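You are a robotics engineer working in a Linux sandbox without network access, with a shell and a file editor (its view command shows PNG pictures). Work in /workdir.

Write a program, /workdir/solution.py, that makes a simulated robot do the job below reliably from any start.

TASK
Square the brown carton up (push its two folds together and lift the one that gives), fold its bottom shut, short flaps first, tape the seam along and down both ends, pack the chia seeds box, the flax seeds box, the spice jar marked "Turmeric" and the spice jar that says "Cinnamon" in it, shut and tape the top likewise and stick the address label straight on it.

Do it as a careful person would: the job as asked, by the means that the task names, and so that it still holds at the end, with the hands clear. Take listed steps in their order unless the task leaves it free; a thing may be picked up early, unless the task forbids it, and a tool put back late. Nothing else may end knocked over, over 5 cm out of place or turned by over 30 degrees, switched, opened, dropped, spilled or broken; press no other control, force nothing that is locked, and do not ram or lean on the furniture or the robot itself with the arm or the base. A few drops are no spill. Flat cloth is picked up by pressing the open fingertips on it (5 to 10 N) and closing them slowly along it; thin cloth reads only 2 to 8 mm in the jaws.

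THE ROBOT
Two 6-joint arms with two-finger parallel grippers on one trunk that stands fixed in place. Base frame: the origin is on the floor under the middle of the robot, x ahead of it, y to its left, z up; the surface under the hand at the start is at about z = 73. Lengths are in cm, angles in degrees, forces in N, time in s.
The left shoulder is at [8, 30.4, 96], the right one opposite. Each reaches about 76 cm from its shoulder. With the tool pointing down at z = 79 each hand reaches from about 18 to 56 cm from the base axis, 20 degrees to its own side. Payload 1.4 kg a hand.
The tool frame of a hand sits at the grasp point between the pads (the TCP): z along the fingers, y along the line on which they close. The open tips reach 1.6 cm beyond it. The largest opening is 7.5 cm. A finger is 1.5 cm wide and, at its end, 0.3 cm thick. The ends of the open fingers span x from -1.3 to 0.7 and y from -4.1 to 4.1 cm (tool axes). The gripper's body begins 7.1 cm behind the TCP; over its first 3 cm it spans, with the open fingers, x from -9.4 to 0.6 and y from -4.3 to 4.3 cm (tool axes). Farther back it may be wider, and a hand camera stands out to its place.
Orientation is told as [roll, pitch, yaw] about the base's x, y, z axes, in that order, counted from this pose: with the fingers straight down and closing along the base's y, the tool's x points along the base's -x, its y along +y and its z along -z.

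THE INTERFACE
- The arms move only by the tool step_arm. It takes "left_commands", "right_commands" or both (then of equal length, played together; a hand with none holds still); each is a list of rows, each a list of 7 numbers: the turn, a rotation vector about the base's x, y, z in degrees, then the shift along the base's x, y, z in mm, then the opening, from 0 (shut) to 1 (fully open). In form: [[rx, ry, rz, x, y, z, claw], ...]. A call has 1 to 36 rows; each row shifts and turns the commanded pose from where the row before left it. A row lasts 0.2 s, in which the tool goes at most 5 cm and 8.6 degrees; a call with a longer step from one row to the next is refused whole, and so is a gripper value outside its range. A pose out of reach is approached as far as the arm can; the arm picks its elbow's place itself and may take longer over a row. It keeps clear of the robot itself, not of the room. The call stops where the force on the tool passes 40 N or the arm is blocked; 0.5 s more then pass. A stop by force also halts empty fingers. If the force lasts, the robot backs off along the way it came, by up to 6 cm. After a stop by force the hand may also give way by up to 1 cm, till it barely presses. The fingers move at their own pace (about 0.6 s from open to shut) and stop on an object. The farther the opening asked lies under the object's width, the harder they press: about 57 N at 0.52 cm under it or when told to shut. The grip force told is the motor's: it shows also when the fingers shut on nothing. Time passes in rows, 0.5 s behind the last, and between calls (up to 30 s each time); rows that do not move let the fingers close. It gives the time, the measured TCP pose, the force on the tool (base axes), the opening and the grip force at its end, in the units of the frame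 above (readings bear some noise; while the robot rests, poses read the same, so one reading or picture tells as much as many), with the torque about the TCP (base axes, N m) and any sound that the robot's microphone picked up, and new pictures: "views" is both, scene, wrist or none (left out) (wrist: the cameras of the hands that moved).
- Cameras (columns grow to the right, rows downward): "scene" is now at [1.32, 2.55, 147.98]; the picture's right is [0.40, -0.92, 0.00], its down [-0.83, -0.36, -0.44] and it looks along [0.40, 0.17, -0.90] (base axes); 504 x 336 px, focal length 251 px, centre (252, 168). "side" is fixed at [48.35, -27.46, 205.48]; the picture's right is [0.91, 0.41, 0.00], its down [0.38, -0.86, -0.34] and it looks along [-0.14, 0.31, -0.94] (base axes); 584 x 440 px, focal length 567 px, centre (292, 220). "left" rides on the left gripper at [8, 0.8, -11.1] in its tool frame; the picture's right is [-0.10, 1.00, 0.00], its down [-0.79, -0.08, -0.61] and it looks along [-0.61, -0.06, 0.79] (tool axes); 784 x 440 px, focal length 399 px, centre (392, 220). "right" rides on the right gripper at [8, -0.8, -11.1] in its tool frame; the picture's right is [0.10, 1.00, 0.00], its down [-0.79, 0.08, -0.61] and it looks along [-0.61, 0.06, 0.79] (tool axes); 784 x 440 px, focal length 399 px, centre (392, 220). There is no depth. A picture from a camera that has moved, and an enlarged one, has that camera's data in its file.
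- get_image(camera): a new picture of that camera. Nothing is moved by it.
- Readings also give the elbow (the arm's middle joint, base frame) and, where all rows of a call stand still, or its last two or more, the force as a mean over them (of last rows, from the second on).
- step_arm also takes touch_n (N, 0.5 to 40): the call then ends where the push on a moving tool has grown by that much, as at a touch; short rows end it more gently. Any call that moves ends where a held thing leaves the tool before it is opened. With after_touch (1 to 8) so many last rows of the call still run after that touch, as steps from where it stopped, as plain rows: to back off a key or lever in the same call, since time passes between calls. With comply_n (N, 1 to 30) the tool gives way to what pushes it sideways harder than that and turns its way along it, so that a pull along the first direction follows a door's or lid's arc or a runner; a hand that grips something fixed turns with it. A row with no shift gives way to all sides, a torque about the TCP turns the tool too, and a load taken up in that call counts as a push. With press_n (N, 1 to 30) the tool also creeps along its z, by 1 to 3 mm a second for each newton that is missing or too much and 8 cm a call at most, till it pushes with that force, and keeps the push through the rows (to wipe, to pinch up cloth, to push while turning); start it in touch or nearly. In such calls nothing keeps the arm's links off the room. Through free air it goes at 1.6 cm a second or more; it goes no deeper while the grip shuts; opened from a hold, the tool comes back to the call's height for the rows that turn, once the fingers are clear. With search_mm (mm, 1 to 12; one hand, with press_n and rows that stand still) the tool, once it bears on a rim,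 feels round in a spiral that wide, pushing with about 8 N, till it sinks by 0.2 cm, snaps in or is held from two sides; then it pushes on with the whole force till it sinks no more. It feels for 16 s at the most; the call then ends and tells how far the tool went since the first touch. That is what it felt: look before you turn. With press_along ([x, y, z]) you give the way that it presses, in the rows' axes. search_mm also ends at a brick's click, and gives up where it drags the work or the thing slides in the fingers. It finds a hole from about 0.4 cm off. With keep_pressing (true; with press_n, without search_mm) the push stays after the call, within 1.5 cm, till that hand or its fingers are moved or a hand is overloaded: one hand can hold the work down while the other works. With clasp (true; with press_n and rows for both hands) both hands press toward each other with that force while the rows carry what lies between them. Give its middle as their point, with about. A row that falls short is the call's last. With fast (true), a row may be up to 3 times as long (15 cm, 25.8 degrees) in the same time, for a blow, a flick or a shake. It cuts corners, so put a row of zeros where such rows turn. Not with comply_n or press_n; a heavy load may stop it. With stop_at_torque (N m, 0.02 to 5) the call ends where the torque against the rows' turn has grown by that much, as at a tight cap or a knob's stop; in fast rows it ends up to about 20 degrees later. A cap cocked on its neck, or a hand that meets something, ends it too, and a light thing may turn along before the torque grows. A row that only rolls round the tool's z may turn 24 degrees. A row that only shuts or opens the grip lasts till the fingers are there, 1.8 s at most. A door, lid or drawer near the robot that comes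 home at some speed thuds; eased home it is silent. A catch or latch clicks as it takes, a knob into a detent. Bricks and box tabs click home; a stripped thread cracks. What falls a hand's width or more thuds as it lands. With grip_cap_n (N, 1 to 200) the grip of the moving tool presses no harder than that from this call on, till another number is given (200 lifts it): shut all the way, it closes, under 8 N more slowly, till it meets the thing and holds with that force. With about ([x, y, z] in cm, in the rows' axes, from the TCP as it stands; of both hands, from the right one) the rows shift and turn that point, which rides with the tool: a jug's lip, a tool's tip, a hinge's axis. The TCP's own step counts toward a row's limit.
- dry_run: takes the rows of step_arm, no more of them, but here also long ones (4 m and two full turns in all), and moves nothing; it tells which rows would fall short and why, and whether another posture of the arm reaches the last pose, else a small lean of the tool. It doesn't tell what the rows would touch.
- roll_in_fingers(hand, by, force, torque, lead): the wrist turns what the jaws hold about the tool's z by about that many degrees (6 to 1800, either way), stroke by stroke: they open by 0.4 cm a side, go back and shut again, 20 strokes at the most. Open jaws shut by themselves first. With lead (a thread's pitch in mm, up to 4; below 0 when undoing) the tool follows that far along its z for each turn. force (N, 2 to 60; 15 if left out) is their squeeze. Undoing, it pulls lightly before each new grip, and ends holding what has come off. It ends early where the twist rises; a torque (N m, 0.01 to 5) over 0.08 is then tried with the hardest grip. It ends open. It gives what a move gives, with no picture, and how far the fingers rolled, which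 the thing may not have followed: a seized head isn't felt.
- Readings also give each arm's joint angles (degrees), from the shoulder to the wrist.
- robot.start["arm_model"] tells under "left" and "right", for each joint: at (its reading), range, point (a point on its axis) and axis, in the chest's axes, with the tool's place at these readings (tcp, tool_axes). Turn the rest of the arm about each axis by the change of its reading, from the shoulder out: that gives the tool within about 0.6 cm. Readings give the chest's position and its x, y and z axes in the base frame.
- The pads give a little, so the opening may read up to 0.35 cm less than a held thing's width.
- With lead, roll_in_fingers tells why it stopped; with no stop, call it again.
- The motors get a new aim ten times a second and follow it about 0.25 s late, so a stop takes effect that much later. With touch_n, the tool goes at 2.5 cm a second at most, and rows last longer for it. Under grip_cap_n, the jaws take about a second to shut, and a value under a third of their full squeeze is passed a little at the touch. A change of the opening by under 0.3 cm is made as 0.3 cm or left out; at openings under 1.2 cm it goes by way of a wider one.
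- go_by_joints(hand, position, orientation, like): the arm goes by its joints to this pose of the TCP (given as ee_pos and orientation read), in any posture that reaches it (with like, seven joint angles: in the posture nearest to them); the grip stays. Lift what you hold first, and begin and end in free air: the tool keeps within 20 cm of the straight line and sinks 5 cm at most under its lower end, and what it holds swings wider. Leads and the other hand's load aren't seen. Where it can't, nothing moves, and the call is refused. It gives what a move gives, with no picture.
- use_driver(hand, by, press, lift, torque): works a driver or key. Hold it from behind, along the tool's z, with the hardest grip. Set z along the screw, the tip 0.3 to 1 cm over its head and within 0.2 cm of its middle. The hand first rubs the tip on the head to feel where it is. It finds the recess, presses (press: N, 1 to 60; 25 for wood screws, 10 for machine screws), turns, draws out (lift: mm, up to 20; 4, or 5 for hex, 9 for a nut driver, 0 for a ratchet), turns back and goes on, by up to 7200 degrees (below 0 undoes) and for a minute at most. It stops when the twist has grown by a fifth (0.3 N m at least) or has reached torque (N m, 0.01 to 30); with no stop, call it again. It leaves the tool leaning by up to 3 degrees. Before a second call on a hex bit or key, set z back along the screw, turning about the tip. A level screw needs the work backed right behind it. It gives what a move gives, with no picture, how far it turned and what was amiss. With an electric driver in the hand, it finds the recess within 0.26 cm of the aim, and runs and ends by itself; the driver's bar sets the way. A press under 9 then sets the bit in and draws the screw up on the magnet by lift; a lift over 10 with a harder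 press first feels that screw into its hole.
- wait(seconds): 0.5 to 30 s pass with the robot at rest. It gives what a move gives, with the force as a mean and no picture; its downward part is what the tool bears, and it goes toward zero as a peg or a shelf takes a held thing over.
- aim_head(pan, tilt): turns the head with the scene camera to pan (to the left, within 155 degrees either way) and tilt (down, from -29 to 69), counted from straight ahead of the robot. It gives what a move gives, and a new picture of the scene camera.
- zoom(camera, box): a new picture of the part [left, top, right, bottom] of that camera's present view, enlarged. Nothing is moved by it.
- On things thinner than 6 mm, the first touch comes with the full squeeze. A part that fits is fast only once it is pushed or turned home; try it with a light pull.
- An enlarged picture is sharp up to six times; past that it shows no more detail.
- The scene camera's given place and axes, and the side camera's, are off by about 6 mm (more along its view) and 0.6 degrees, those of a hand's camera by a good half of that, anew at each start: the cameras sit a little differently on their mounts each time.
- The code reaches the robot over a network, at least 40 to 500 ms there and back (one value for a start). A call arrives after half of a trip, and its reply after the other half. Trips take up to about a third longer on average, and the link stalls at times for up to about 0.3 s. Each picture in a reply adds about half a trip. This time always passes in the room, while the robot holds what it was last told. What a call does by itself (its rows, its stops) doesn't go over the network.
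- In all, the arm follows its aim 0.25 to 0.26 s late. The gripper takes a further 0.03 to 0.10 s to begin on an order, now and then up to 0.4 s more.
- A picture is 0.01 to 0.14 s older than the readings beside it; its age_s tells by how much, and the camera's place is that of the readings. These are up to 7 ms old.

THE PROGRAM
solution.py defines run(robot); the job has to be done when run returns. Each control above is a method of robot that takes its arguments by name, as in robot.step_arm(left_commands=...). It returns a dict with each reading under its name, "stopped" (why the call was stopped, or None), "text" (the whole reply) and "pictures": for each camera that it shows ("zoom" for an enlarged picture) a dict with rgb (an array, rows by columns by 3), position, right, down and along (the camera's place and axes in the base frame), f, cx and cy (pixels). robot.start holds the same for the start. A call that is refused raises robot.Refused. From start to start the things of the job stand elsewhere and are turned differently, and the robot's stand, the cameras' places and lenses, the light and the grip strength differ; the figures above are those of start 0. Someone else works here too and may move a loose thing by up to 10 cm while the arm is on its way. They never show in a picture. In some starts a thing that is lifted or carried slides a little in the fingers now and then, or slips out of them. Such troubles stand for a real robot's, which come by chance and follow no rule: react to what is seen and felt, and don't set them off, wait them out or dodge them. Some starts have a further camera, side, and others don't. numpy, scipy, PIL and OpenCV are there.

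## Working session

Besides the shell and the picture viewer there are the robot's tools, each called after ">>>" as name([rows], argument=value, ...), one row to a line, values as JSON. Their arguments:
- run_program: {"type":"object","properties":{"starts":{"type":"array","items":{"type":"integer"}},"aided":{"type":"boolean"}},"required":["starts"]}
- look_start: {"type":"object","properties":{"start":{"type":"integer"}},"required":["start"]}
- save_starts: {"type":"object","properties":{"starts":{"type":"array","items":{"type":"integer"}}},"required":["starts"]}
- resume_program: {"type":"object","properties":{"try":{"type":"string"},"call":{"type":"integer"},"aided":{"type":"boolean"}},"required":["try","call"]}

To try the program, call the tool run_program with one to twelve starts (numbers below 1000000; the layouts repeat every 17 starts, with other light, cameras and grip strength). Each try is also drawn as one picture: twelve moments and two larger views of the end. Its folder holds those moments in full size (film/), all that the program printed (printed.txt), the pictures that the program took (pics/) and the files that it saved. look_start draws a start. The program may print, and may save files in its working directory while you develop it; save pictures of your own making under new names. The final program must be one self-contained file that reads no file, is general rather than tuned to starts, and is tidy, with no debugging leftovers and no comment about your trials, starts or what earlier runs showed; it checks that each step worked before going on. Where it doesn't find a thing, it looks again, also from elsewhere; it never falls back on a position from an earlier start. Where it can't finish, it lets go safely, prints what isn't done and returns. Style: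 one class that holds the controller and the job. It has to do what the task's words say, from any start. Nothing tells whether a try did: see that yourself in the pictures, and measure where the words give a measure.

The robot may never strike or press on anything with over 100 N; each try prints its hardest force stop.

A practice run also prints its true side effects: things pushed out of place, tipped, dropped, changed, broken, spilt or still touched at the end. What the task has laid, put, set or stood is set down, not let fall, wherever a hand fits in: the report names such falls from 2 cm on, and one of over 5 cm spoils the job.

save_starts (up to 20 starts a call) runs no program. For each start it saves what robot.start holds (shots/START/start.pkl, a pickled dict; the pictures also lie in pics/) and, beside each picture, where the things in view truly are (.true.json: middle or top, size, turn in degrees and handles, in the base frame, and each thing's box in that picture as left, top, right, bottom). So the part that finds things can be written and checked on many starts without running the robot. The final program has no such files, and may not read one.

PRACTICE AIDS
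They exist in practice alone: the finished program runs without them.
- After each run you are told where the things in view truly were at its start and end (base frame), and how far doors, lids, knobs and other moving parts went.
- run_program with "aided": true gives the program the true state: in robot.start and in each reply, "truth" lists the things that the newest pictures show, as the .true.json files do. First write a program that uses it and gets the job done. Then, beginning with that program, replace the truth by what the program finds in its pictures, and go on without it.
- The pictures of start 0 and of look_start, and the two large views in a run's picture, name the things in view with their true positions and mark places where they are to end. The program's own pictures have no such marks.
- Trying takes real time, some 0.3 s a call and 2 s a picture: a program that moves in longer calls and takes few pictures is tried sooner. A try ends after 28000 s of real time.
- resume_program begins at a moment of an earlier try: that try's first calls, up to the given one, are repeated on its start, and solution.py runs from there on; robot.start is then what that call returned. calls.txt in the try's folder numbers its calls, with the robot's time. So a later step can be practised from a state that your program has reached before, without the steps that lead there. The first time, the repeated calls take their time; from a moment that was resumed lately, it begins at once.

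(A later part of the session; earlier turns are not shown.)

```bash
cd /workdir && cat > /tmp/v.py <<'E'
from S import *
from PIL import Image
exec(open('tools/refind.py').read().split('for run in sys')[0])
ims=[]
for run in ('083_start83','079_start43','082_start52','082_start66'):
    b,P=survey_pic(run); b.sizes={n:THINGS[n][2][0] for n in THINGS}; b.dropped={}; name='flax seeds box'; old=b.things[name]
    c=project(P,np.r_[old[:2],76.]).astype(int); lo=np.maximum(c-(130,100),0)
    im=cv2.resize(P['rgb'][lo[1]:lo[1]+200,lo[0]:lo[0]+260],None,fx=2,fy=2,interpolation=cv2.INTER_CUBIC)
    o=b.match_thing
    def m(n,s,p):
        for pp in (p,dict({k:v for k,v in p.items() if k!='explained'},fields={})):
            F=sorted(o(n,s,pp),key=lambda x:-x[0]); print(run,old.round(1),[(round(float(q),2),v.round(1).tolist()) for q,v in F[:3]])
        return o(n,s,p)
    b.match_thing=m; b.note=lambda *a:0; b.find_thing(name,P)
    for v,col in ((old,(0,200,0)),(b.things[name],(255,0,0))):
        pts=edge_points(P,b.model_of(name,v),v,.1)[0](v)
        for p in (project(P,pts)+.5-lo)*2: cv2.circle(im,(int(p[0]),int(p[1])),1,col,-1)
    ims.append(im)
Image.fromarray(np.vstack([np.hstack(ims[:2]),np.hstack(ims[2:])])).save('view/a.png')
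E
./py /tmp/v.py
```

```text
083_start83 [ 55.2  20.3 131.3] [(0.28, [59.5, 16.5, 36.1]), (0.21, [26.6, 23.7, 139.5]), (0.19, [55.5, 14.7, 13.8])]
083_start83 [ 55.2  20.3 131.3] [(0.29, [55.2, 20.3, 131.2]), (0.17, [54.6, 14.4, 13.9]), (0.13, [59.9, 16.8, 103.6])]
079_start43 [35.9  1.   0.5] [(0.34, [45.5, 12.9, -3.5]), (0.16, [45.6, 14.3, 85.9]), (0.15, [45.3, 12.3, 154.4])]
079_start43 [35.9  1.   0.5] [(0.35, [35.9, 1.0, 0.5]), (0.33, [39.1, 1.0, 0.6]), (0.3, [44.7, 1.1, 0.5])]
082_start52 [53.2 20.1 20.4] [(0.35, [47.4, 27.7, 89.1]), (0.09, [34.1, 11.0, 2.1]), (0.08, [53.4, 11.4, 4.2])]
082_start52 [53.2 20.1 20.4] [(0.2, [53.2, 20.1, 20.4]), (0.19, [53.5, 11.4, 5.0]), (0.17, [34.5, 11.0, 2.4])]
082_start66 [50.6 18.3 41.2] [(0.28, [59.7, 16.7, 36.3]), (0.14, [60.2, 16.9, 103.7]), (0.13, [55.7, 15.2, 34.8])]
082_start66 [50.6 18.3 41.2] [(0.31, [50.5, 18.3, 41.4]), (0.17, [54.7, 14.5, 14.2]), (0.14, [60.1, 16.9, 103.9])]
```

View /workdir/view/a.png

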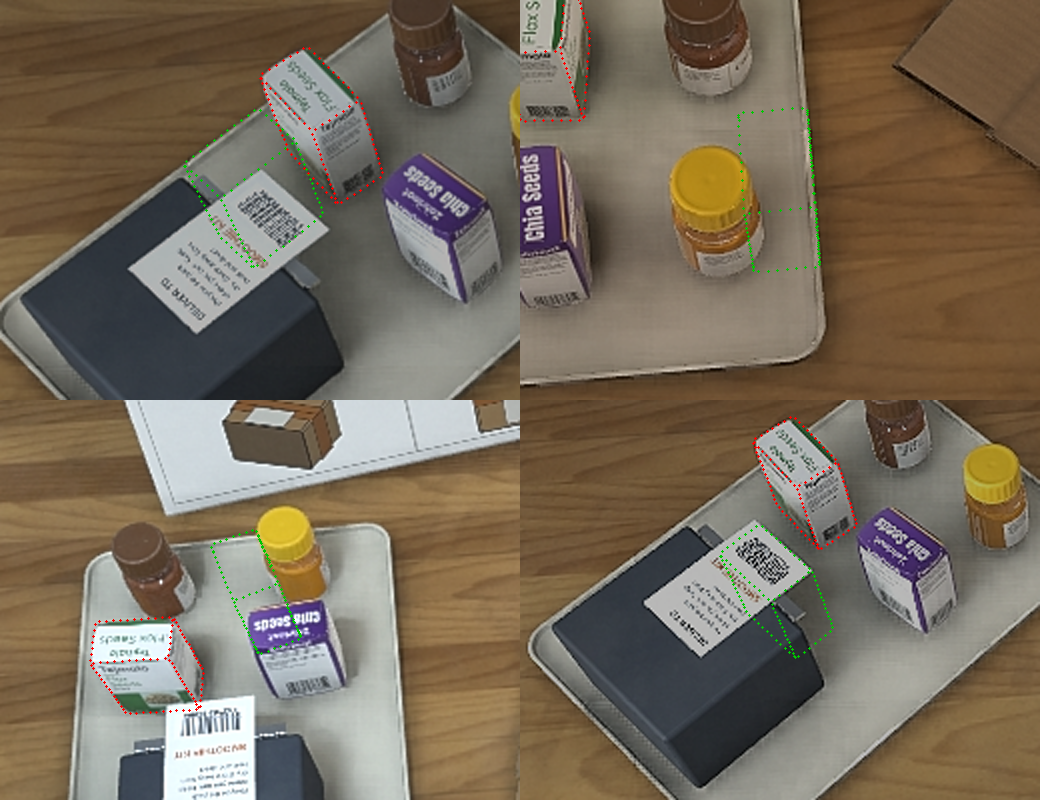

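```bash
cd /workdir && cat > /tmp/e.py <<'E'
from tools.ed import sub
sub('src/f_survey.py',"if name in self.dropped or self.sizes[name] in PACKET_SIZES:","if self.sizes[name] in PACKET_SIZES:")
sub('src/f_survey.py',"""        for _ in range(4):
            k, i =""","""        for _ in range(7):
            k, i =""")
E
PYTHONPATH=. python3 /tmp/e.py; ./build dev/all.py; (./py tools/refind.py runs/083_start* runs/079_start* runs/068_start* > /tmp/r1.txt 2>&1 &) ; timeout 560 ./py tools/refind.py runs/082_start* runs/070_start* runs/087_start* > /tmp/r2.txt 2>&1; cat /tmp/r1.txt /tmp/r2.txt | grep '!\|FAIL\|skip'; cat /tmp/r1.txt /tmp/r2.txt | wc -l;  cat /tmp/r1.txt /tmp/r2.txt | awk '{print $4}' | sort | head -8 | xargs
```

```text
083_start76 0.50 0.50 0.45 0.45 0.34(!0.4 (4.1, 4.1, 7.4)) | 0.50 0.45 0.45 0.34(!0.4 (4.1, 4.1, 7.4)) |
083_start83 0.47 0.44 0.28(!5.7 (5.6, 3.6, 7.4)) 0.38 0.38 | 0.44 0.28(!5.7 (5.6, 3.6, 7.4)) 0.38 0.38 |
079_start35 skip list index out of range
079_start43 0.50 0.45 0.34(!15.4 (5.6, 3.6, 7.4)) 0.47 0.36 | 0.45 0.34(!15.4 (5.6, 3.6, 7.4)) 0.47 0.36 |
079_start47 0.58 0.33(!0.4 (5.6, 3.6, 7.4)) 0.42 0.34 0.34 | 0.33(!0.4 (5.6, 3.6, 7.4)) 0.42 0.34 0.34 |
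068_start15 skip list index out of range
082_start52 0.57 0.38 0.35(!9.5 (5.6, 3.6, 7.4)) 0.39 0.40 | 0.38 0.35(!9.5 (5.6, 3.6, 7.4)) 0.39 0.40 |
082_start66 0.52 0.41 0.28(!9.3 (5.6, 3.6, 7.4)) 0.40 0.36 | 0.41 0.28(!9.3 (5.6, 3.6, 7.4)) 0.40 0.36 |
66
(5.6, 0.28 0.28(!5.7 0.28(!9.3 0.29 0.31 0.31 0.32
```

```bash
cd /workdir
./build dev/allm.py && timeout 500 python3 tools/mock3.py dev/allm.py 1 7 2>&1 | tail -4 | cut -c1-160; ./build dev/all.py
```

```text
The carton is packed, taped and labelled.
1 mock ok t=1169 cpu=20
The carton is packed, taped and labelled.
7 mock ok t=1167 cpu=20
```

>>> run_program(starts=[153,154,155,156,157,158,159,160,161,162,163,164], aided=true)

```text
start 153: the program ran to its end; ended at 1683 s after 622 calls; force stops 0; side effects: none; picture: runs/098_start153/film.png
truly, at the start (base frame, cm): brown carton middle [33.4, -1.2, 73.2], turned -84.0 degrees; chia seeds box middle [35.5, 38.8, 77.2], turned -134.0 degrees; brown carton inside top [29.2, -1.6, 79.8], turned -84.0 degrees; flax seeds box middle [27.5, 31.7, 77.2], turned -143.0 degrees; spice jar middle [29.7, 45.1, 77.0], turned -128.0 degrees; spice jar middle [21.9, 38.1, 77.0], turned -146.0 degrees; address label middle [38.4, 27.8, 81.0], turned -138.0 degrees; lid middle [21.9, 38.1, 79.9], turned -146.0 degrees; lid middle [29.7, 45.1, 79.9], turned -128.0 degrees; brown carton left bottom flap middle [25.4, 0.6, 73.8], turned to 0.0 degrees (shut 90.0, open 0.0); brown carton left wall middle [33.1, 1.3, 73.8], turned to 2.0 degrees (shut 90.0, open 0.0); brown carton front bottom flap middle [25.3, -2.0, 73.2], turned to 0.0 degrees (shut 90.0, open 0.0); parcel parts tray middle [34.3, 32.4, 73.4], turned -138.0 degrees; brown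 carton left top flap middle [40.8, 2.1, 73.8], turned to 0.0 degrees (shut 90.0, open 0.0); brown carton front top flap middle [41.5, -0.4, 73.2], turned to 0.0 degrees (shut 90.0, open 0.0); brown carton back bottom flap middle [26.5, -14.9, 74.0], turned to 0.0 degrees (shut 90.0, open 0.0)
truly, at the end (base frame, cm): brown carton middle [51.7, -13.2, 78.0], turned -48.0 degrees; chia seeds box middle [50.7, -18.5, 77.4], turned -137.0 degrees; brown carton inside top [46.7, -17.6, 73.8], turned -48.0 degrees; flax seeds box middle [46.5, -13.7, 77.4], turned -139.0 degrees; spice jar middle [47.3, -22.2, 77.2], turned -128.0 degrees; address label middle [48.9, -15.2, 83.0], turned -139.0 degrees; red tape gun middle [32.8, -42.4, 76.4], turned 0.0 degrees; parcel fittings tray middle [33.0, -42.7, 73.4], turned -89.0 degrees; parcel parts tray middle [34.3, 32.4, 73.4], turned -138.0 degrees; label feeder middle [40.9, 25.0, 77.2], turned -138.0 degrees
truly, parts that move: brown carton left bottom flap turns from 90 (shut) to 0 (open) degrees: 0 at the start, 0 to 108.9 on the way, 89.6 at the end; brown carton left wall turns from 90 (shut) to 0 (open) degrees: 2 at the start, 2 to 89.8 on the way, 89.7 at the end; brown carton front bottom flap turns from 90 (shut) to 0 (open) degrees: 0 at the start, -3.6 to 90.4 on the way, 90 at the end; brown carton left top flap turns from 90 (shut) to 0 (open) degrees: 0 at the start, 0 to 100.2 on the way, 89.9 at the end; brown carton front top flap turns from 90 (shut) to 0 (open) degrees: 0 at the start, -11.1 to 90.4 on the way, 90.2 at the end; brown carton back bottom flap turns from 90 (shut) to 0 (open) degrees: 0 at the start, -13.6 to 90.4 on the way, 90 at the end; brown carton back wall turns from 90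 (shut) to 0 (open) degrees: 178 at the start, 47.4 to 178 on the way, 90.3 at the end; brown carton back top flap turns from 90 (shut) to 0 (open) degrees: 0 at the start, 0 to 90.4 on the way, 90.2 at the end
The carton is packed, taped and labelled.

start 154: the program ran to its end; ended at 1561 s after 584 calls; force stops 0; side effects: none; picture: runs/098_start154/film.png
truly, at the start (base frame, cm): brown carton middle [40.9, -8.2, 73.2], turned -102.0 degrees; chia seeds box middle [47.4, 16.6, 77.2], turned 97.0 degrees; brown carton inside top [36.8, -7.4, 79.8], turned -102.0 degrees; flax seeds box middle [46.8, 27.3, 77.2], turned 88.0 degrees; spice jar middle [55.9, 17.3, 77.0], turned 103.0 degrees; spice jar middle [55.3, 27.8, 77.0], turned 85.0 degrees; address label middle [37.0, 21.3, 81.0], turned 93.0 degrees; brown carton left bottom flap middle [33.8, -4.2, 73.8], turned to 0.0 degrees (shut 90.0, open 0.0); brown carton front bottom flap middle [32.9, -6.6, 73.2], turned to 0.0 degrees (shut 90.0, open 0.0); brown carton back bottom flap middle [30.3, -19.3, 74.0], turned to 0.0 degrees (shut 90.0, open 0.0); brown carton left wall middle [41.4, -5.8, 73.8], turned to 2.0 degrees (shut 90.0, open 0.0); brown carton back wall middle [38.3, -21.0, 74.0], turned to 178.0 degrees (shut 90.0, open 0.0); brown carton left top flap middle [49.0, -7.3, 73.8], turned to 0.0 degrees (shut 90.0, open 0.0); brown carton front top flap middle [48.9, -9.9, 73.2], turned to 0.0 degrees (shut 90.0, open 0.0); brown carton back top flap middle [46.3, -22.6, 74.0], turned to 0.0 degrees (shut 90.0, open 0.0); label feeder middle [33.2, 21.0, 77.2], turned 93.0 degrees
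truly, at the end (base frame, cm): brown carton middle [52.1, -14.8, 78.0], turned -48.0 degrees; chia seeds box middle [51.1, -20.2, 77.4], turned -140.0 degrees; brown carton inside top [47.1, -19.2, 73.8], turned -48.0 degrees; flax seeds box middle [46.8, -15.2, 77.4], turned -138.0 degrees; spice jar middle [47.2, -24.2, 77.2], turned -70.0 degrees; spice jar middle [42.5, -19.1, 77.2], turned -140.0 degrees; address label middle [49.4, -17.5, 83.0], turned 42.0 degrees; red tape gun middle [44.5, -48.8, 76.4], turned 11.0 degrees; parcel fittings tray middle [44.3, -49.3, 73.4], turned -79.0 degrees; label feeder middle [33.2, 21.1, 77.2], turned 93.0 degrees; brown carton back wall middle [42.2, -23.7, 78.0], turned to 90.4 degrees (shut 90.0, open 0.0); brown carton back top flap middle [44.6, -21.5, 82.8], turned to 90.2 degrees (shut 90.0, open 0.0); lid middle [47.1, -24.2, 80.2], turned -70.0 degrees
truly, parts that move: brown carton left bottom flap turns from 90 (shut) to 0 (open) degrees: 0 at the start, 0 to 111.3 on the way, 89.6 at the end; brown carton front bottom flap turns from 90 (shut) to 0 (open) degrees: 0 at the start, -3 to 90.4 on the way, 90 at the end; brown carton back bottom flap turns from 90 (shut) to 0 (open) degrees: 0 at the start, -13.3 to 90.4 on the way, 90 at the end; brown carton left wall turns from 90 (shut) to 0 (open) degrees: 2 at the start, 2 to 90.9 on the way, 89.6 at the end; brown carton back wall turns from 90 (shut) to 0 (open) degrees: 178 at the start, 45.7 to 178 on the way, 90.4 at the end; brown carton left top flap turns from 90 (shut) to 0 (open) degrees: 0 at the start, 0 to 100.1 on the way, 89.9 at the end; brown carton front top flap turns from 90 (shut) to 0 (open) degrees: 0 at the start, -12.2 to 90.4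 on the way, 90.2 at the end; brown carton back top flap turns from 90 (shut) to 0 (open) degrees: 0 at the start, 0 to 90.4 on the way, 90.2 at the end
The carton is packed, taped and labelled.

start 155: the program ran to its end; ended at 1593 s after 583 calls; force stops 0; side effects: none; picture: runs/098_start155/film.png
truly, at the start (base frame, cm): brown carton middle [40.4, -10.0, 73.2], turned -94.0 degrees; chia seeds box middle [32.5, 17.2, 77.2], turned 21.0 degrees; brown carton inside top [36.2, -9.7, 79.8], turned -94.0 degrees; flax seeds box middle [42.7, 20.3, 77.2], turned 12.0 degrees; spice jar middle [35.2, 9.1, 77.0], turned 27.0 degrees; spice jar middle [45.2, 12.2, 77.0], turned 9.0 degrees; address label middle [34.5, 28.4, 81.0], turned 17.0 degrees; label feeder middle [33.4, 32.0, 77.2], turned 17.0 degrees; lid middle [35.2, 9.1, 79.9], turned 27.0 degrees; brown carton left bottom flap middle [32.8, -6.9, 73.8], turned to 0.0 degrees (shut 90.0, open 0.0); brown carton front bottom flap middle [32.2, -9.4, 73.2], turned to 0.0 degrees (shut 90.0, open 0.0); parcel parts tray middle [36.3, 22.5, 73.4], turned 17.0 degrees; lid middle [45.2, 12.2, 79.9], turned 9.0 degrees; brown carton left wall middle [40.5, -7.4, 73.8], turned to 2.0 degrees (shut 90.0, open 0.0); brown carton back bottom flap middle [31.4, -22.4, 74.0], turned to 0.0 degrees (shut 90.0, open 0.0); brown carton back wall middle [39.5, -22.9, 74.0], turned to 178.0 degrees (shut 90.0, open 0.0)
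truly, at the end (base frame, cm): brown carton middle [51.9, -14.6, 78.0], turned -49.0 degrees; chia seeds box middle [50.8, -20.1, 77.4], turned -139.0 degrees; flax seeds box middle [47.3, -16.0, 77.4], turned 41.0 degrees; spice jar middle [46.3, -23.6, 77.2], turned 23.0 degrees; spice jar middle [42.4, -19.0, 77.2], turned 80.0 degrees; address label middle [49.4, -16.8, 83.0], turned -137.0 degrees; red tape gun middle [38.0, -45.4, 76.4], turned -4.0 degrees; parcel fittings tray middle [37.9, -45.6, 73.4], turned -93.0 degrees; label feeder middle [33.4, 32.0, 77.2], turned 17.0 degrees; brown carton back wall middle [41.9, -23.4, 78.0], turned to 90.2 degrees (shut 90.0, open 0.0); brown carton back top flap middle [44.4, -21.2, 82.8], turned to 90.2 degrees (shut 90.0, open 0.0); lid middle [46.3, -23.6, 80.2], turned 23.0 degrees; parcel parts tray middle [36.3, 22.5, 73.4], turned 17.0 degrees
truly, parts that move: brown carton left bottom flap turns from 90 (shut) to 0 (open) degrees: 0 at the start, -0.5 to 109.1 on the way, 89.6 at the end; brown carton front bottom flap turns from 90 (shut) to 0 (open) degrees: 0 at the start, -2.7 to 90.4 on the way, 90 at the end; brown carton left wall turns from 90 (shut) to 0 (open) degrees: 2 at the start, 2 to 89.9 on the way, 89.8 at the end; brown carton back bottom flap turns from 90 (shut) to 0 (open) degrees: 0 at the start, -13.7 to 90.4 on the way, 90 at the end; brown carton back wall turns from 90 (shut) to 0 (open) degrees: 178 at the start, 46.4 to 178 on the way, 90.2 at the end; brown carton left top flap turns from 90 (shut) to 0 (open) degrees: 0 at the start, 0 to 100.2 on the way, 89.9 at the end; brown carton front top flap turns from 90 (shut) to 0 (open) degrees: 0 at the start, -12.3 to 90.4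 on the way, 90.2 at the end; brown carton back top flap turns from 90 (shut) to 0 (open) degrees: 0 at the start, 0 to 90.4 on the way, 90.2 at the end
The carton is packed, taped and labelled.

start 156: the program ran to its end; ended at 1618 s after 593 calls; force stops 0; side effects: none; picture: runs/098_start156/film.png
truly, at the start (base frame, cm): brown carton middle [47.2, -14.4, 73.2], turned -86.0 degrees; chia seeds box middle [43.1, 16.8, 77.2], turned -76.0 degrees; brown carton inside top [43.0, -14.6, 79.8], turned -86.0 degrees; flax seeds box middle [45.0, 6.3, 77.2], turned -85.0 degrees; spice jar middle [34.7, 15.1, 77.0], turned -70.0 degrees; spice jar middle [36.6, 4.7, 77.0], turned -88.0 degrees; address label middle [53.9, 13.5, 81.0], turned -80.0 degrees; lid middle [34.7, 15.1, 79.9], turned -70.0 degrees; lid middle [36.6, 4.7, 79.9], turned -88.0 degrees; brown carton left bottom flap middle [39.3, -12.3, 73.8], turned to 0.0 degrees (shut 90.0, open 0.0); brown carton front bottom flap middle [39.1, -14.9, 73.2], turned to 0.0 degrees (shut 90.0, open 0.0); parcel parts tray middle [47.9, 12.4, 73.4], turned -80.0 degrees; brown carton left wall middle [47.1, -11.9, 73.8], turned to 2.0 degrees (shut 90.0, open 0.0); brown carton back bottom flap middle [39.9, -27.8, 74.0], turned to 0.0 degrees (shut 90.0, open 0.0); label feeder middle [57.7, 14.1, 77.2], turned -80.0 degrees; brown carton back wall middle [48.0, -27.3, 74.0], turned to 178.0 degrees (shut 90.0, open 0.0)
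truly, at the end (base frame, cm): brown carton middle [51.8, -15.2, 78.0], turned -49.0 degrees; chia seeds box middle [50.5, -21.0, 77.4], turned 40.0 degrees; brown carton inside top [46.8, -19.6, 73.8], turned -49.0 degrees; flax seeds box middle [46.2, -15.7, 77.4], turned 40.0 degrees; spice jar middle [46.5, -24.2, 77.2], turned 179.0 degrees; spice jar middle [42.3, -19.4, 77.2], turned -92.0 degrees; address label middle [48.2, -17.0, 83.0], turned -140.0 degrees; red tape gun middle [48.4, -49.8, 76.4], turned 0.0 degrees; parcel fittings tray middle [48.9, -50.4, 73.4], turned -89.0 degrees; brown carton back wall middle [41.7, -23.9, 78.0], turned to 90.2 degrees (shut 90.0, open 0.0); brown carton back top flap middle [44.2, -21.8, 82.8], turned to 90.2 degrees (shut 90.0, open 0.0)
truly, parts that move: brown carton left bottom flap turns from 90 (shut) to 0 (open) degrees: 0 at the start, 0 to 97.8 on the way, 89.6 at the end; brown carton front bottom flap turns from 90 (shut) to 0 (open) degrees: 0 at the start, -0.5 to 90.4 on the way, 90 at the end; brown carton left wall turns from 90 (shut) to 0 (open) degrees: 2 at the start, 2 to 130.3 on the way, 89.8 at the end; brown carton back bottom flap turns from 90 (shut) to 0 (open) degrees: 0 at the start, -12.8 to 90.4 on the way, 90 at the end; brown carton back wall turns from 90 (shut) to 0 (open) degrees: 178 at the start, 45 to 178 on the way, 90.2 at the end; brown carton left top flap turns from 90 (shut) to 0 (open) degrees: 0 at the start, 0 to 94.2 on the way, 89.9 at the end; brown carton front top flap turns from 90 (shut) to 0 (open) degrees: 0 at the start, -8.3 to 90.4 on the way, 90.2 at the end; brown carton right bottom flap turns from 90 (shut) to 0 (open) degrees: -0 at the start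, -0.1 to 104.2 on the way, 89.8 at the end
The carton is packed, taped and labelled.

start 157: the program ran to its end; ended at 1280 s after 502 calls; force stops 0; side effects: kit turmeric was dropped, not set down; kit turmeric/cap was dropped, not set down; picture: runs/098_start157/film.png
truly, at the start (base frame, cm): brown carton middle [51.7, -6.3, 73.2], turned -82.0 degrees; chia seeds box middle [52.4, 25.7, 77.2], turned -93.0 degrees; brown carton inside top [47.5, -6.9, 79.8], turned -82.0 degrees; flax seeds box middle [51.0, 15.1, 77.2], turned -102.0 degrees; spice jar middle [44.0, 26.6, 77.0], turned -87.0 degrees; spice jar middle [42.6, 16.2, 77.0], turned -105.0 degrees; address label middle [61.8, 19.2, 81.0], turned -97.0 degrees; lid middle [42.6, 16.2, 79.9], turned -105.0 degrees; lid middle [44.0, 26.6, 79.9], turned -87.0 degrees; brown carton left bottom flap middle [43.7, -4.9, 73.8], turned to 0.0 degrees (shut 90.0, open 0.0); brown carton front bottom flap middle [43.7, -7.5, 73.2], turned to 0.0 degrees (shut 90.0, open 0.0); brown carton back bottom flap middle [45.5, -20.3, 74.0], turned to 0.0 degrees (shut 90.0, open 0.0); brown carton left wall middle [51.4, -3.8, 73.8], turned to 2.0 degrees (shut 90.0, open 0.0); parcel parts tray middle [55.7, 20.0, 73.4], turned -97.0 degrees; brown carton back wall middle [53.5, -19.2, 74.0], turned to 178.0 degrees (shut 90.0, open 0.0); brown carton left top flap middle [59.0, -2.8, 73.8], turned to 0.0 degrees (shut 90.0, open 0.0)
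truly, at the end (base frame, cm): brown carton middle [49.9, -12.7, 78.0], turned -101.0 degrees; chia seeds box middle [44.9, -15.3, 77.4], turned -13.0 degrees; brown carton inside top [43.3, -11.4, 73.8], turned -101.0 degrees; flax seeds box middle [46.1, -8.5, 77.4], turned -11.0 degrees; spice jar middle [35.7, 1.2, 2.2], turned 89.0 degrees; spice jar middle [42.5, 16.2, 77.0], turned -109.0 degrees; address label middle [61.8, 19.2, 81.0], turned -97.0 degrees; brown carton right top flap middle [41.6, -20.5, 85.7], turned to 0.0 degrees (shut 90.0, open 0.0); red tape gun middle [53.5, -46.4, 76.4], turned 35.0 degrees
truly, parts that move: brown carton left bottom flap turns from 90 (shut) to 0 (open) degrees: 0 at the start, 0 to 102.1 on the way, 89.9 at the end; brown carton front bottom flap turns from 90 (shut) to 0 (open) degrees: 0 at the start, -14.1 to 90.4 on the way, 90.2 at the end; brown carton back bottom flap turns from 90 (shut) to 0 (open) degrees: 0 at the start, -13.1 to 90.4 on the way, 90.2 at the end; brown carton left wall turns from 90 (shut) to 0 (open) degrees: 2 at the start, 2 to 89.8 on the way, 89.3 at the end; brown carton back wall turns from 90 (shut) to 0 (open) degrees: 178 at the start, 46.5 to 178 on the way, 90.7 at the end; brown carton left top flap turns from 90 (shut) to 0 (open) degrees: 0 at the start, 0 to 0 on the way, -0 at the end; brown carton front top flap turns from 90 (shut) to 0 (open) degrees: 0 at the start, -10.3 to 1.3 on the way, 0.8 at the end; brown carton back top flap turns from 90 (shut) to 0 (open) degrees: 0 at the start, 0 to 1.9 on the way, 0.8 at the end
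   TROUBLE an arm was stopped: stopped in row 1 (right hand): the held thing left the tool
   TROUBLE the turmeric jar is no longer where it was
   TROUBLE did not get hold of the turmeric jar
Gave up: the turmeric jar is no longer where it was. Not done: pack the turmeric jar, pack

start 158: the program ran to its end; ended at 1550 s after 581 calls; force stops 0; side effects: none; picture: runs/098_start158/film.png
truly, at the start (base frame, cm): brown carton middle [34.4, -13.4, 73.2], turned -92.0 degrees; chia seeds box middle [36.9, 15.4, 77.2], turned -87.0 degrees; brown carton inside top [30.2, -13.3, 79.8], turned -92.0 degrees; flax seeds box middle [36.7, 4.7, 77.2], turned -96.0 degrees; spice jar middle [28.4, 15.4, 77.0], turned -81.0 degrees; spice jar middle [28.2, 4.9, 77.0], turned -99.0 degrees; address label middle [46.9, 10.0, 81.0], turned -91.0 degrees; lid middle [28.2, 4.9, 79.9], turned -99.0 degrees; lid middle [28.4, 15.4, 79.9], turned -81.0 degrees; brown carton back wall middle [34.1, -26.4, 74.0], turned to 178.0 degrees (shut 90.0, open 0.0); brown carton back top flap middle [42.2, -26.6, 74.0], turned to 0.0 degrees (shut 90.0, open 0.0); brown carton front top flap middle [42.5, -13.7, 73.2], turned to 0.0 degrees (shut 90.0, open 0.0); brown carton left wall middle [34.5, -10.9, 73.8], turned to 2.0 degrees (shut 90.0, open 0.0); brown carton left top flap middle [42.2, -11.1, 73.8], turned to 0.0 degrees (shut 90.0, open 0.0); parcel parts tray middle [40.8, 10.1, 73.4], turned -91.0 degrees; brown carton back bottom flap middle [25.9, -26.2, 74.0], turned to 0.0 degrees (shut 90.0, open 0.0)
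truly, at the end (base frame, cm): brown carton middle [52.3, -14.8, 78.0], turned -50.0 degrees; chia seeds box middle [50.9, -20.2, 77.4], turned -140.0 degrees; brown carton inside top [47.2, -19.1, 73.8], turned -50.0 degrees; flax seeds box middle [47.2, -15.5, 77.4], turned 40.0 degrees; spice jar middle [46.6, -23.7, 77.2], turned -102.0 degrees; spice jar middle [42.5, -18.5, 77.2], turned -132.0 degrees; address label middle [49.2, -17.1, 83.0], turned -143.0 degrees; red tape gun middle [39.3, -48.7, 76.4], turned -3.0 degrees; parcel fittings tray middle [39.4, -48.6, 73.4], turned -93.0 degrees; brown carton back wall middle [42.1, -23.5, 78.0], turned to 90.4 degrees (shut 90.0, open 0.0); brown carton back top flap middle [44.7, -21.3, 82.8], turned to 90.2 degrees (shut 90.0, open 0.0); lid middle [46.6, -23.7, 80.2], turned -102.0 degrees
truly, parts that move: brown carton back wall turns from 90 (shut) to 0 (open) degrees: 178 at the start, 45.3 to 178 on the way, 90.4 at the end; brown carton back top flap turns from 90 (shut) to 0 (open) degrees: 0 at the start, -0.2 to 90.4 on the way, 90.2 at the end; brown carton front top flap turns from 90 (shut) to 0 (open) degrees: 0 at the start, -9.4 to 90.4 on the way, 90.2 at the end; brown carton left wall turns from 90 (shut) to 0 (open) degrees: 2 at the start, 2 to 129.8 on the way, 89.6 at the end; brown carton left top flap turns from 90 (shut) to 0 (open) degrees: 0 at the start, 0 to 100 on the way, 89.9 at the end; brown carton back bottom flap turns from 90 (shut) to 0 (open) degrees: 0 at the start, -13.3 to 90.4 on the way, 90 at the end; brown carton front bottom flap turns from 90 (shut) to 0 (open) degrees: 0 at the start, -1.1 to 90.4 on the way, 90 at the end; brown carton left bottom flap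 turns from 90 (shut) to 0 (open) degrees: 0 at the start, 0 to 108.5 on the way, 89.6 at the end
The carton is packed, taped and labelled.

start 159: the program ran to its end; ended at 1782 s after 679 calls; force stops 0; side effects: none; picture: runs/098_start159/film.png
truly, at the start (base frame, cm): brown carton middle [44.8, -28.2, 73.2], turned 29.0 degrees; chia seeds box middle [45.8, 25.4, 77.2], turned -154.0 degrees; brown carton inside top [46.8, -31.9, 79.8], turned 29.0 degrees; flax seeds box middle [35.9, 21.4, 77.2], turned -163.0 degrees; spice jar middle [42.4, 33.2, 77.0], turned -148.0 degrees; spice jar middle [32.7, 29.2, 77.0], turned -166.0 degrees; address label middle [44.8, 14.1, 81.0], turned -158.0 degrees; lid middle [32.7, 29.2, 79.9], turned -166.0 degrees; brown carton left top flap middle [38.9, -22.6, 73.8], turned to 0.0 degrees (shut 90.0, open 0.0); lid middle [42.4, 33.2, 79.9], turned -148.0 degrees; brown carton front top flap middle [40.9, -21.0, 73.2], turned to 0.0 degrees (shut 90.0, open 0.0); brown carton left wall middle [42.6, -29.4, 73.8], turned to 2.0 degrees (shut 90.0, open 0.0); brown carton back top flap middle [52.3, -14.8, 74.0], turned to 0.0 degrees (shut 90.0, open 0.0); brown carton right top flap middle [54.7, -14.0, 73.4], turned to -0.0 degrees (shut 90.0, open 0.0); label feeder middle [46.3, 10.6, 77.2], turned -158.0 degrees; brown carton back wall middle [56.2, -22.0, 74.0], turned to 178.0 degrees (shut 90.0, open 0.0)
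truly, at the end (base frame, cm): brown carton middle [51.3, -14.5, 78.0], turned -48.0 degrees; chia seeds box middle [50.7, -20.0, 77.4], turned -139.0 degrees; brown carton inside top [46.3, -18.9, 73.8], turned -48.0 degrees; flax seeds box middle [45.9, -15.6, 77.4], turned -139.0 degrees; spice jar middle [46.0, -23.9, 77.2], turned -105.0 degrees; spice jar middle [41.6, -18.9, 77.2], turned -124.0 degrees; address label middle [48.4, -17.0, 83.0], turned -138.0 degrees; red tape gun middle [44.6, -57.2, 76.4], turned -7.0 degrees; parcel fittings tray middle [44.5, -57.5, 73.4], turned -98.0 degrees; brown carton back wall middle [41.3, -23.4, 78.0], turned to 90.3 degrees (shut 90.0, open 0.0); brown carton back top flap middle [43.8, -21.2, 82.8], turned to 90.2 degrees (shut 90.0, open 0.0)
truly, parts that move: brown carton left top flap turns from 90 (shut) to 0 (open) degrees: 0 at the start, 0 to 99.9 on the way, 89.9 at the end; brown carton front top flap turns from 90 (shut) to 0 (open) degrees: 0 at the start, -10.2 to 90.4 on the way, 90.2 at the end; brown carton left wall turns from 90 (shut) to 0 (open) degrees: 2 at the start, 2 to 130.9 on the way, 89.7 at the end; brown carton back top flap turns from 90 (shut) to 0 (open) degrees: 0 at the start, 0 to 90.4 on the way, 90.2 at the end; brown carton right top flap turns from 90 (shut) to 0 (open) degrees: -0 at the start, -0 to 100.1 on the way, 89.9 at the end; brown carton back wall turns from 90 (shut) to 0 (open) degrees: 178 at the start, 45 to 178 on the way, 90.3 at the end; brown carton left bottom flap turns from 90 (shut) to 0 (open) degrees: 0 at the start, 0 to 107.1 on the way, 89.6 at the end; brown carton front bottom flap turns from 90 (shut) to 0 (open) degrees: 0 at the start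, 0 to 90.4 on the way, 90 at the end
   TROUBLE an arm was stopped: out of reach
The carton is packed, taped and labelled.

start 160: the program ran to its end; ended at 1542 s after 563 calls; force stops 0; side effects: none; picture: runs/098_start160/film.png
truly, at the start (base frame, cm): brown carton middle [34.3, -18.7, 73.2], turned -83.0 degrees; chia seeds box middle [34.0, 18.4, 77.2], turned -86.0 degrees; brown carton inside top [30.1, -19.2, 79.8], turned -83.0 degrees; flax seeds box middle [34.1, 7.7, 77.2], turned -95.0 degrees; spice jar middle [25.5, 18.2, 77.0], turned -80.0 degrees; spice jar middle [25.6, 7.7, 77.0], turned -98.0 degrees; address label middle [44.1, 13.3, 81.0], turned -90.0 degrees; brown carton left wall middle [34.0, -16.2, 73.8], turned to 2.0 degrees (shut 90.0, open 0.0); brown carton left bottom flap middle [26.3, -17.2, 73.8], turned to 0.0 degrees (shut 90.0, open 0.0); brown carton front bottom flap middle [26.2, -19.7, 73.2], turned to 0.0 degrees (shut 90.0, open 0.0); brown carton left top flap middle [41.7, -15.3, 73.8], turned to 0.0 degrees (shut 90.0, open 0.0); brown carton front top flap middle [42.4, -17.7, 73.2], turned to 0.0 degrees (shut 90.0, open 0.0); lid middle [25.6, 7.7, 79.9], turned -98.0 degrees; brown carton back wall middle [35.9, -31.6, 74.0], turned to 178.0 degrees (shut 90.0, open 0.0); brown carton back bottom flap middle [27.8, -32.6, 74.0], turned to 0.0 degrees (shut 90.0, open 0.0); brown carton back top flap middle [44.0, -30.6, 74.0], turned to 0.0 degrees (shut 90.0, open 0.0)
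truly, at the end (base frame, cm): brown carton middle [51.7, -14.7, 78.0], turned -49.0 degrees; chia seeds box middle [50.4, -20.1, 77.4], turned 40.0 degrees; flax seeds box middle [46.1, -15.0, 77.4], turned 41.0 degrees; spice jar middle [46.1, -23.7, 77.2], turned 6.0 degrees; spice jar middle [41.7, -18.5, 77.2], turned -117.0 degrees; address label middle [48.8, -17.1, 83.0], turned -139.0 degrees; red tape gun middle [38.4, -55.9, 76.4], turned -1.0 degrees; parcel fittings tray middle [38.6, -56.3, 73.4], turned -90.0 degrees; brown carton back wall middle [41.6, -23.5, 78.0], turned to 90.3 degrees (shut 90.0, open 0.0); brown carton back top flap middle [44.1, -21.3, 82.8], turned to 90.2 degrees (shut 90.0, open 0.0)
truly, parts that move: brown carton left wall turns from 90 (shut) to 0 (open) degrees: 2 at the start, 2 to 135 on the way, 89.7 at the end; brown carton left bottom flap turns from 90 (shut) to 0 (open) degrees: 0 at the start, -0.6 to 106.8 on the way, 89.6 at the end; brown carton front bottom flap turns from 90 (shut) to 0 (open) degrees: 0 at the start, -0.4 to 90.4 on the way, 90 at the end; brown carton left top flap turns from 90 (shut) to 0 (open) degrees: 0 at the start, 0 to 99.9 on the way, 89.9 at the end; brown carton front top flap turns from 90 (shut) to 0 (open) degrees: 0 at the start, -9.5 to 90.4 on the way, 90.2 at the end; brown carton back wall turns from 90 (shut) to 0 (open) degrees: 178 at the start, 45 to 178 on the way, 90.3 at the end; brown carton back bottom flap turns from 90 (shut) to 0 (open) degrees: 0 at the start, -12.9 to 90.4 on the way, 90 at the end; brown carton back top flap turns from 90 (shut) to 0 (open) degrees: 0 at the start, 0 to 90.4 on the way, 90.2 at the end
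The carton is packed, taped and labelled.

start 161: the program ran to its end; ended at 1676 s after 614 calls; force stops 0; side effects: none; picture: runs/098_start161/film.png
truly, at the start (base frame, cm): brown carton middle [35.7, -22.0, 73.2], turned -91.0 degrees; chia seeds box middle [35.7, 9.2, 77.2], turned -81.0 degrees; brown carton inside top [31.5, -22.0, 79.8], turned -91.0 degrees; flax seeds box middle [36.6, -1.5, 77.2], turned -90.0 degrees; spice jar middle [27.2, 8.2, 77.0], turned -75.0 degrees; spice jar middle [28.2, -2.2, 77.0], turned -93.0 degrees; address label middle [46.2, 4.9, 81.0], turned -85.0 degrees; lid middle [27.2, 8.2, 79.9], turned -75.0 degrees; lid middle [28.2, -2.2, 79.9], turned -93.0 degrees; brown carton left wall middle [35.7, -19.5, 73.8], turned to 2.0 degrees (shut 90.0, open 0.0); brown carton left top flap middle [43.4, -19.6, 73.8], turned to 0.0 degrees (shut 90.0, open 0.0); brown carton front top flap middle [43.8, -22.1, 73.2], turned to 0.0 degrees (shut 90.0, open 0.0); brown carton left bottom flap middle [28.0, -19.4, 73.8], turned to 0.0 degrees (shut 90.0, open 0.0); brown carton back wall middle [35.5, -35.0, 74.0], turned to 178.0 degrees (shut 90.0, open 0.0); brown carton front bottom flap middle [27.5, -21.9, 73.2], turned to 0.0 degrees (shut 90.0, open 0.0); brown carton back top flap middle [43.7, -35.1, 74.0], turned to 0.0 degrees (shut 90.0, open 0.0)
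truly, at the end (base frame, cm): brown carton middle [52.6, -17.7, 78.0], turned -51.0 degrees; chia seeds box middle [50.8, -21.7, 77.4], turned -141.0 degrees; brown carton inside top [47.4, -21.8, 73.8], turned -51.0 degrees; flax seeds box middle [47.3, -17.9, 77.4], turned 39.0 degrees; spice jar middle [47.0, -26.5, 77.2], turned -97.0 degrees; spice jar middle [42.8, -21.3, 77.2], turned -115.0 degrees; address label middle [49.8, -19.8, 83.0], turned -145.0 degrees; red tape gun middle [38.0, -64.5, 76.4], turned 6.0 degrees; parcel fittings tray middle [38.0, -64.1, 73.4], turned -90.0 degrees; brown carton back wall middle [42.2, -26.1, 78.0], turned to 90.4 degrees (shut 90.0, open 0.0); brown carton back top flap middle [44.8, -24.0, 82.8], turned to 90.2 degrees (shut 90.0, open 0.0); lid middle [47.0, -26.5, 80.2], turned -97.0 degrees; lid middle [42.9, -21.3, 80.2], turned -115.0 degrees; brown carton right top flap middle [51.1, -26.5, 82.4], turned to 89.9 degrees (shut 90.0, open 0.0)
truly, parts that move: brown carton left wall turns from 90 (shut) to 0 (open) degrees: 2 at the start, 2 to 133.6 on the way, 89.6 at the end; brown carton left top flap turns from 90 (shut) to 0 (open) degrees: 0 at the start, 0 to 100 on the way, 89.9 at the end; brown carton front top flap turns from 90 (shut) to 0 (open) degrees: 0 at the start, -9.8 to 90.4 on the way, 90.3 at the end; brown carton left bottom flap turns from 90 (shut) to 0 (open) degrees: 0 at the start, 0 to 108.8 on the way, 89.6 at the end; brown carton back wall turns from 90 (shut) to 0 (open) degrees: 178 at the start, 46.4 to 178 on the way, 90.4 at the end; brown carton front bottom flap turns from 90 (shut) to 0 (open) degrees: 0 at the start, -2.6 to 90.4 on the way, 90 at the end; brown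 carton back top flap turns from 90 (shut) to 0 (open) degrees: 0 at the start, 0 to 90.4 on the way, 90.2 at the end; brown carton back bottom flap turns from 90 (shut) to 0 (open) degrees: 0 at the start, -13.8 to 90.4 on the way, 90 at the end
The carton is packed, taped and labelled.

start 162: the program ran to its end; ended at 1099 s after 419 calls; force stops 1, the hardest at 40 N; side effects: none; picture: runs/098_start162/film.png
truly, at the start (base frame, cm): brown carton middle [42.8, -20.7, 73.2], turned -42.0 degrees; chia seeds box middle [34.0, 11.9, 77.2], turned 4.0 degrees; brown carton inside top [40.0, -23.9, 79.8], turned -42.0 degrees; flax seeds box middle [44.7, 11.9, 77.2], turned -5.0 degrees; spice jar middle [34.3, 3.4, 77.0], turned 10.0 degrees; spice jar middle [44.8, 3.4, 77.0], turned -8.0 degrees; address label middle [39.2, 22.0, 81.0], turned 0.0 degrees; brown carton left wall middle [41.0, -19.0, 73.8], turned to 2.0 degrees (shut 90.0, open 0.0); brown carton left bottom flap middle [35.7, -24.8, 73.8], turned to 0.0 degrees (shut 90.0, open 0.0); brown carton front bottom flap middle [37.3, -26.7, 73.2], turned to 0.0 degrees (shut 90.0, open 0.0); brown carton left top flap middle [46.2, -13.3, 73.8], turned to 0.0 degrees (shut 90.0, open 0.0); lid middle [34.3, 3.4, 79.9], turned 10.0 degrees; brown carton front top flap middle [48.3, -14.7, 73.2], turned to 0.0 degrees (shut 90.0, open 0.0); lid middle [44.8, 3.4, 79.9], turned -8.0 degrees; brown carton back wall middle [52.4, -29.5, 74.0], turned to 178.0 degrees (shut 90.0, open 0.0); brown carton back bottom flap middle [46.9, -35.5, 74.0], turned to 0.0 degrees (shut 90.0, open 0.0)
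truly, at the end (base frame, cm): brown carton middle [40.3, -15.6, 78.0], turned -100.0 degrees; chia seeds box middle [35.0, -17.9, 77.4], turned -11.0 degrees; brown carton inside top [33.7, -14.4, 73.8], turned -100.0 degrees; flax seeds box middle [44.7, 11.9, 77.2], turned -5.0 degrees; spice jar middle [34.3, 3.4, 77.0], turned 10.0 degrees; spice jar middle [44.7, 6.1, 77.2], turned -6.0 degrees; address label middle [39.2, 22.0, 81.0], turned 0.0 degrees; red tape gun middle [40.7, -55.9, 76.4], turned 19.0 degrees; parcel fittings tray middle [43.2, -56.3, 73.4], turned -88.0 degrees; brown carton right top flap middle [32.1, -23.5, 85.7], turned to 0.0 degrees (shut 90.0, open 0.0); brown carton right wall middle [32.0, -23.5, 78.0], turned to 89.8 degrees (shut 90.0, open 0.0); label feeder middle [39.2, 25.8, 77.2], turned 0.0 degrees; brown carton back top flap middle [27.2, -13.3, 86.1], turned to 0.8 degrees (shut 90.0, open 0.0)
truly, parts that move: brown carton left wall turns from 90 (shut) to 0 (open) degrees: 2 at the start, 2 to 132.4 on the way, 89.8 at the end; brown carton left bottom flap turns from 90 (shut) to 0 (open) degrees: 0 at the start, 0 to 107.5 on the way, 89.9 at the end; brown carton front bottom flap turns from 90 (shut) to 0 (open) degrees: 0 at the start, -1.5 to 90.4 on the way, 90.3 at the end; brown carton left top flap turns from 90 (shut) to 0 (open) degrees: 0 at the start, 0 to 0 on the way, -0 at the end; brown carton front top flap turns from 90 (shut) to 0 (open) degrees: 0 at the start, -11.3 to 1.5 on the way, 0.4 at the end; brown carton back wall turns from 90 (shut) to 0 (open) degrees: 178 at the start, 45 to 178 on the way, 90.2 at the end; brown carton back bottom flap turns from 90 (shut) to 0 (open) degrees: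 0 at the start, -10.5 to 90.4 on the way, 90.3 at the end; brown carton back top flap turns from 90 (shut) to 0 (open) degrees: 0 at the start, 0 to 1.8 on the way, 0.8 at the end
   TROUBLE an arm was stopped: stopped in row 34 (right hand): the force on the tool passe
   TROUBLE found no way to pack the flax seeds box
Gave up: found no way to pack the flax seeds box. Not done: pack the flax seeds box, pack

start 163: the program ran to its end; ended at 2239 s after 751 calls; force stops 0; side effects: none; picture: runs/098_start163/film.png
truly, at the start (base frame, cm): brown carton middle [40.4, -20.5, 73.2], turned -105.0 degrees; chia seeds box middle [41.2, 14.2, 77.2], turned -85.0 degrees; brown carton inside top [36.4, -19.4, 79.8], turned -105.0 degrees; flax seeds box middle [41.4, 3.5, 77.2], turned -94.0 degrees; spice jar middle [32.7, 13.8, 77.0], turned -79.0 degrees; spice jar middle [32.9, 3.3, 77.0], turned -97.0 degrees; address label middle [51.4, 9.2, 81.0], turned -89.0 degrees; lid middle [32.9, 3.3, 79.9], turned -97.0 degrees; lid middle [32.7, 13.8, 79.9], turned -79.0 degrees; parcel parts tray middle [45.3, 9.1, 73.4], turned -89.0 degrees; brown carton left bottom flap middle [33.6, -16.0, 73.8], turned to 0.0 degrees (shut 90.0, open 0.0); brown carton front bottom flap middle [32.6, -18.3, 73.2], turned to 0.0 degrees (shut 90.0, open 0.0); label feeder middle [55.2, 9.3, 77.2], turned -89.0 degrees; brown carton left wall middle [41.1, -18.1, 73.8], turned to 2.0 degrees (shut 90.0, open 0.0); brown carton back bottom flap middle [29.1, -30.8, 74.0], turned to 0.0 degrees (shut 90.0, open 0.0); brown carton back wall middle [37.0, -33.0, 74.0], turned to 178.0 degrees (shut 90.0, open 0.0)
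truly, at the end (base frame, cm): brown carton middle [52.5, -13.0, 78.0], turned -46.0 degrees; chia seeds box middle [51.7, -18.3, 77.4], turned -136.0 degrees; brown carton inside top [47.8, -17.6, 73.8], turned -46.0 degrees; flax seeds box middle [47.3, -14.2, 77.4], turned 44.0 degrees; spice jar middle [47.4, -22.4, 77.2], turned 26.0 degrees; spice jar middle [43.2, -18.0, 77.2], turned -98.0 degrees; address label middle [49.3, -14.7, 83.0], turned -136.0 degrees; red tape gun middle [43.9, -58.4, 76.4], turned 3.0 degrees; parcel fittings tray middle [44.2, -58.4, 73.4], turned -88.0 degrees
truly, parts that move: brown carton left bottom flap turns from 90 (shut) to 0 (open) degrees: 0 at the start, 0 to 112 on the way, 89.6 at the end; brown carton front bottom flap turns from 90 (shut) to 0 (open) degrees: 0 at the start, -1.5 to 90.4 on the way, 90 at the end; brown carton left wall turns from 90 (shut) to 0 (open) degrees: 2 at the start, 2 to 135 on the way, 89.2 at the end; brown carton back bottom flap turns from 90 (shut) to 0 (open) degrees: 0 at the start, -13.7 to 90.3 on the way, 90 at the end; brown carton back wall turns from 90 (shut) to 0 (open) degrees: 178 at the start, 45 to 178 on the way, 90.8 at the end; brown carton left top flap turns from 90 (shut) to 0 (open) degrees: 0 at the start, 0 to 100 on the way, 89.9 at the end; brown carton front top flap turns from 90 (shut) to 0 (open) degrees: 0 at the start, -8.1 to 90.4 on the way, 90.2 at the end; brown carton back top flap turns from 90 (shut) to 0 (open) degrees: 0 at the start, -4.1 to 90.4 on the way, 90.2 at the end
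   TROUBLE the roller got stuck
The carton is packed, taped and labelled.

start 164: the program ran to its end; ended at 1552 s after 582 calls; force stops 0; side effects: none; picture: runs/098_start164/film.png
truly, at the start (base frame, cm): brown carton middle [41.4, -8.6, 73.2], turned -72.0 degrees; chia seeds box middle [46.1, 31.5, 77.2], turned -137.0 degrees; brown carton inside top [37.4, -9.9, 79.8], turned -72.0 degrees; flax seeds box middle [37.8, 24.7, 77.2], turned -146.0 degrees; spice jar middle [40.5, 37.9, 77.0], turned -131.0 degrees; spice jar middle [32.4, 31.3, 77.0], turned -149.0 degrees; address label middle [48.4, 20.4, 81.0], turned -141.0 degrees; lid middle [32.4, 31.3, 79.9], turned -149.0 degrees; brown carton left bottom flap middle [33.2, -8.5, 73.8], turned to 0.0 degrees (shut 90.0, open 0.0); brown carton front bottom flap middle [33.6, -11.0, 73.2], turned to 0.0 degrees (shut 90.0, open 0.0); brown carton left wall middle [40.6, -6.2, 73.8], turned to 2.0 degrees (shut 90.0, open 0.0); lid middle [40.5, 37.9, 79.9], turned -131.0 degrees; brown carton left top flap middle [48.0, -3.8, 73.8], turned to 0.0 degrees (shut 90.0, open 0.0); brown carton back bottom flap middle [37.5, -23.4, 74.0], turned to 0.0 degrees (shut 90.0, open 0.0); brown carton front top flap middle [49.1, -6.1, 73.2], turned to 0.0 degrees (shut 90.0, open 0.0); parcel parts tray middle [44.6, 25.1, 73.4], turned -141.0 degrees
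truly, at the end (base frame, cm): brown carton middle [52.5, -14.4, 78.0], turned -49.0 degrees; chia seeds box middle [51.2, -20.0, 77.4], turned -138.0 degrees; brown carton inside top [47.5, -18.8, 73.8], turned -49.0 degrees; flax seeds box middle [47.1, -15.0, 77.4], turned -139.0 degrees; spice jar middle [46.9, -23.4, 77.2], turned 61.0 degrees; spice jar middle [42.8, -18.7, 77.2], turned -119.0 degrees; address label middle [48.9, -16.8, 83.0], turned -137.0 degrees; red tape gun middle [44.1, -46.1, 76.4], turned 2.0 degrees; parcel fittings tray middle [44.4, -46.3, 73.4], turned -88.0 degrees; brown carton back wall middle [42.6, -23.3, 78.0], turned to 90.5 degrees (shut 90.0, open 0.0)
truly, parts that move: brown carton left bottom flap turns from 90 (shut) to 0 (open) degrees: 0 at the start, 0 to 106.1 on the way, 89.6 at the end; brown carton front bottom flap turns from 90 (shut) to 0 (open) degrees: 0 at the start, -3.3 to 90.4 on the way, 90 at the end; brown carton left wall turns from 90 (shut) to 0 (open) degrees: 2 at the start, 2 to 133 on the way, 89.5 at the end; brown carton left top flap turns from 90 (shut) to 0 (open) degrees: 0 at the start, 0 to 98 on the way, 89.9 at the end; brown carton back bottom flap turns from 90 (shut) to 0 (open) degrees: 0 at the start, -13.1 to 90.4 on the way, 90 at the end; brown carton front top flap turns from 90 (shut) to 0 (open) degrees: 0 at the start, -9.9 to 90.4 on the way, 90.2 at the end; brown carton back wall turns from 90 (shut) to 0 (open) degrees: 178 at the start, 47 to 178 on the way, 90.5 at the end; brown carton back top flap turns from 90 (shut) to 0 (open) degrees: 0 at the start, -0.1 to 90.4 on the way, 90.2 at the end
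The carton is packed, taped and labelled.
```

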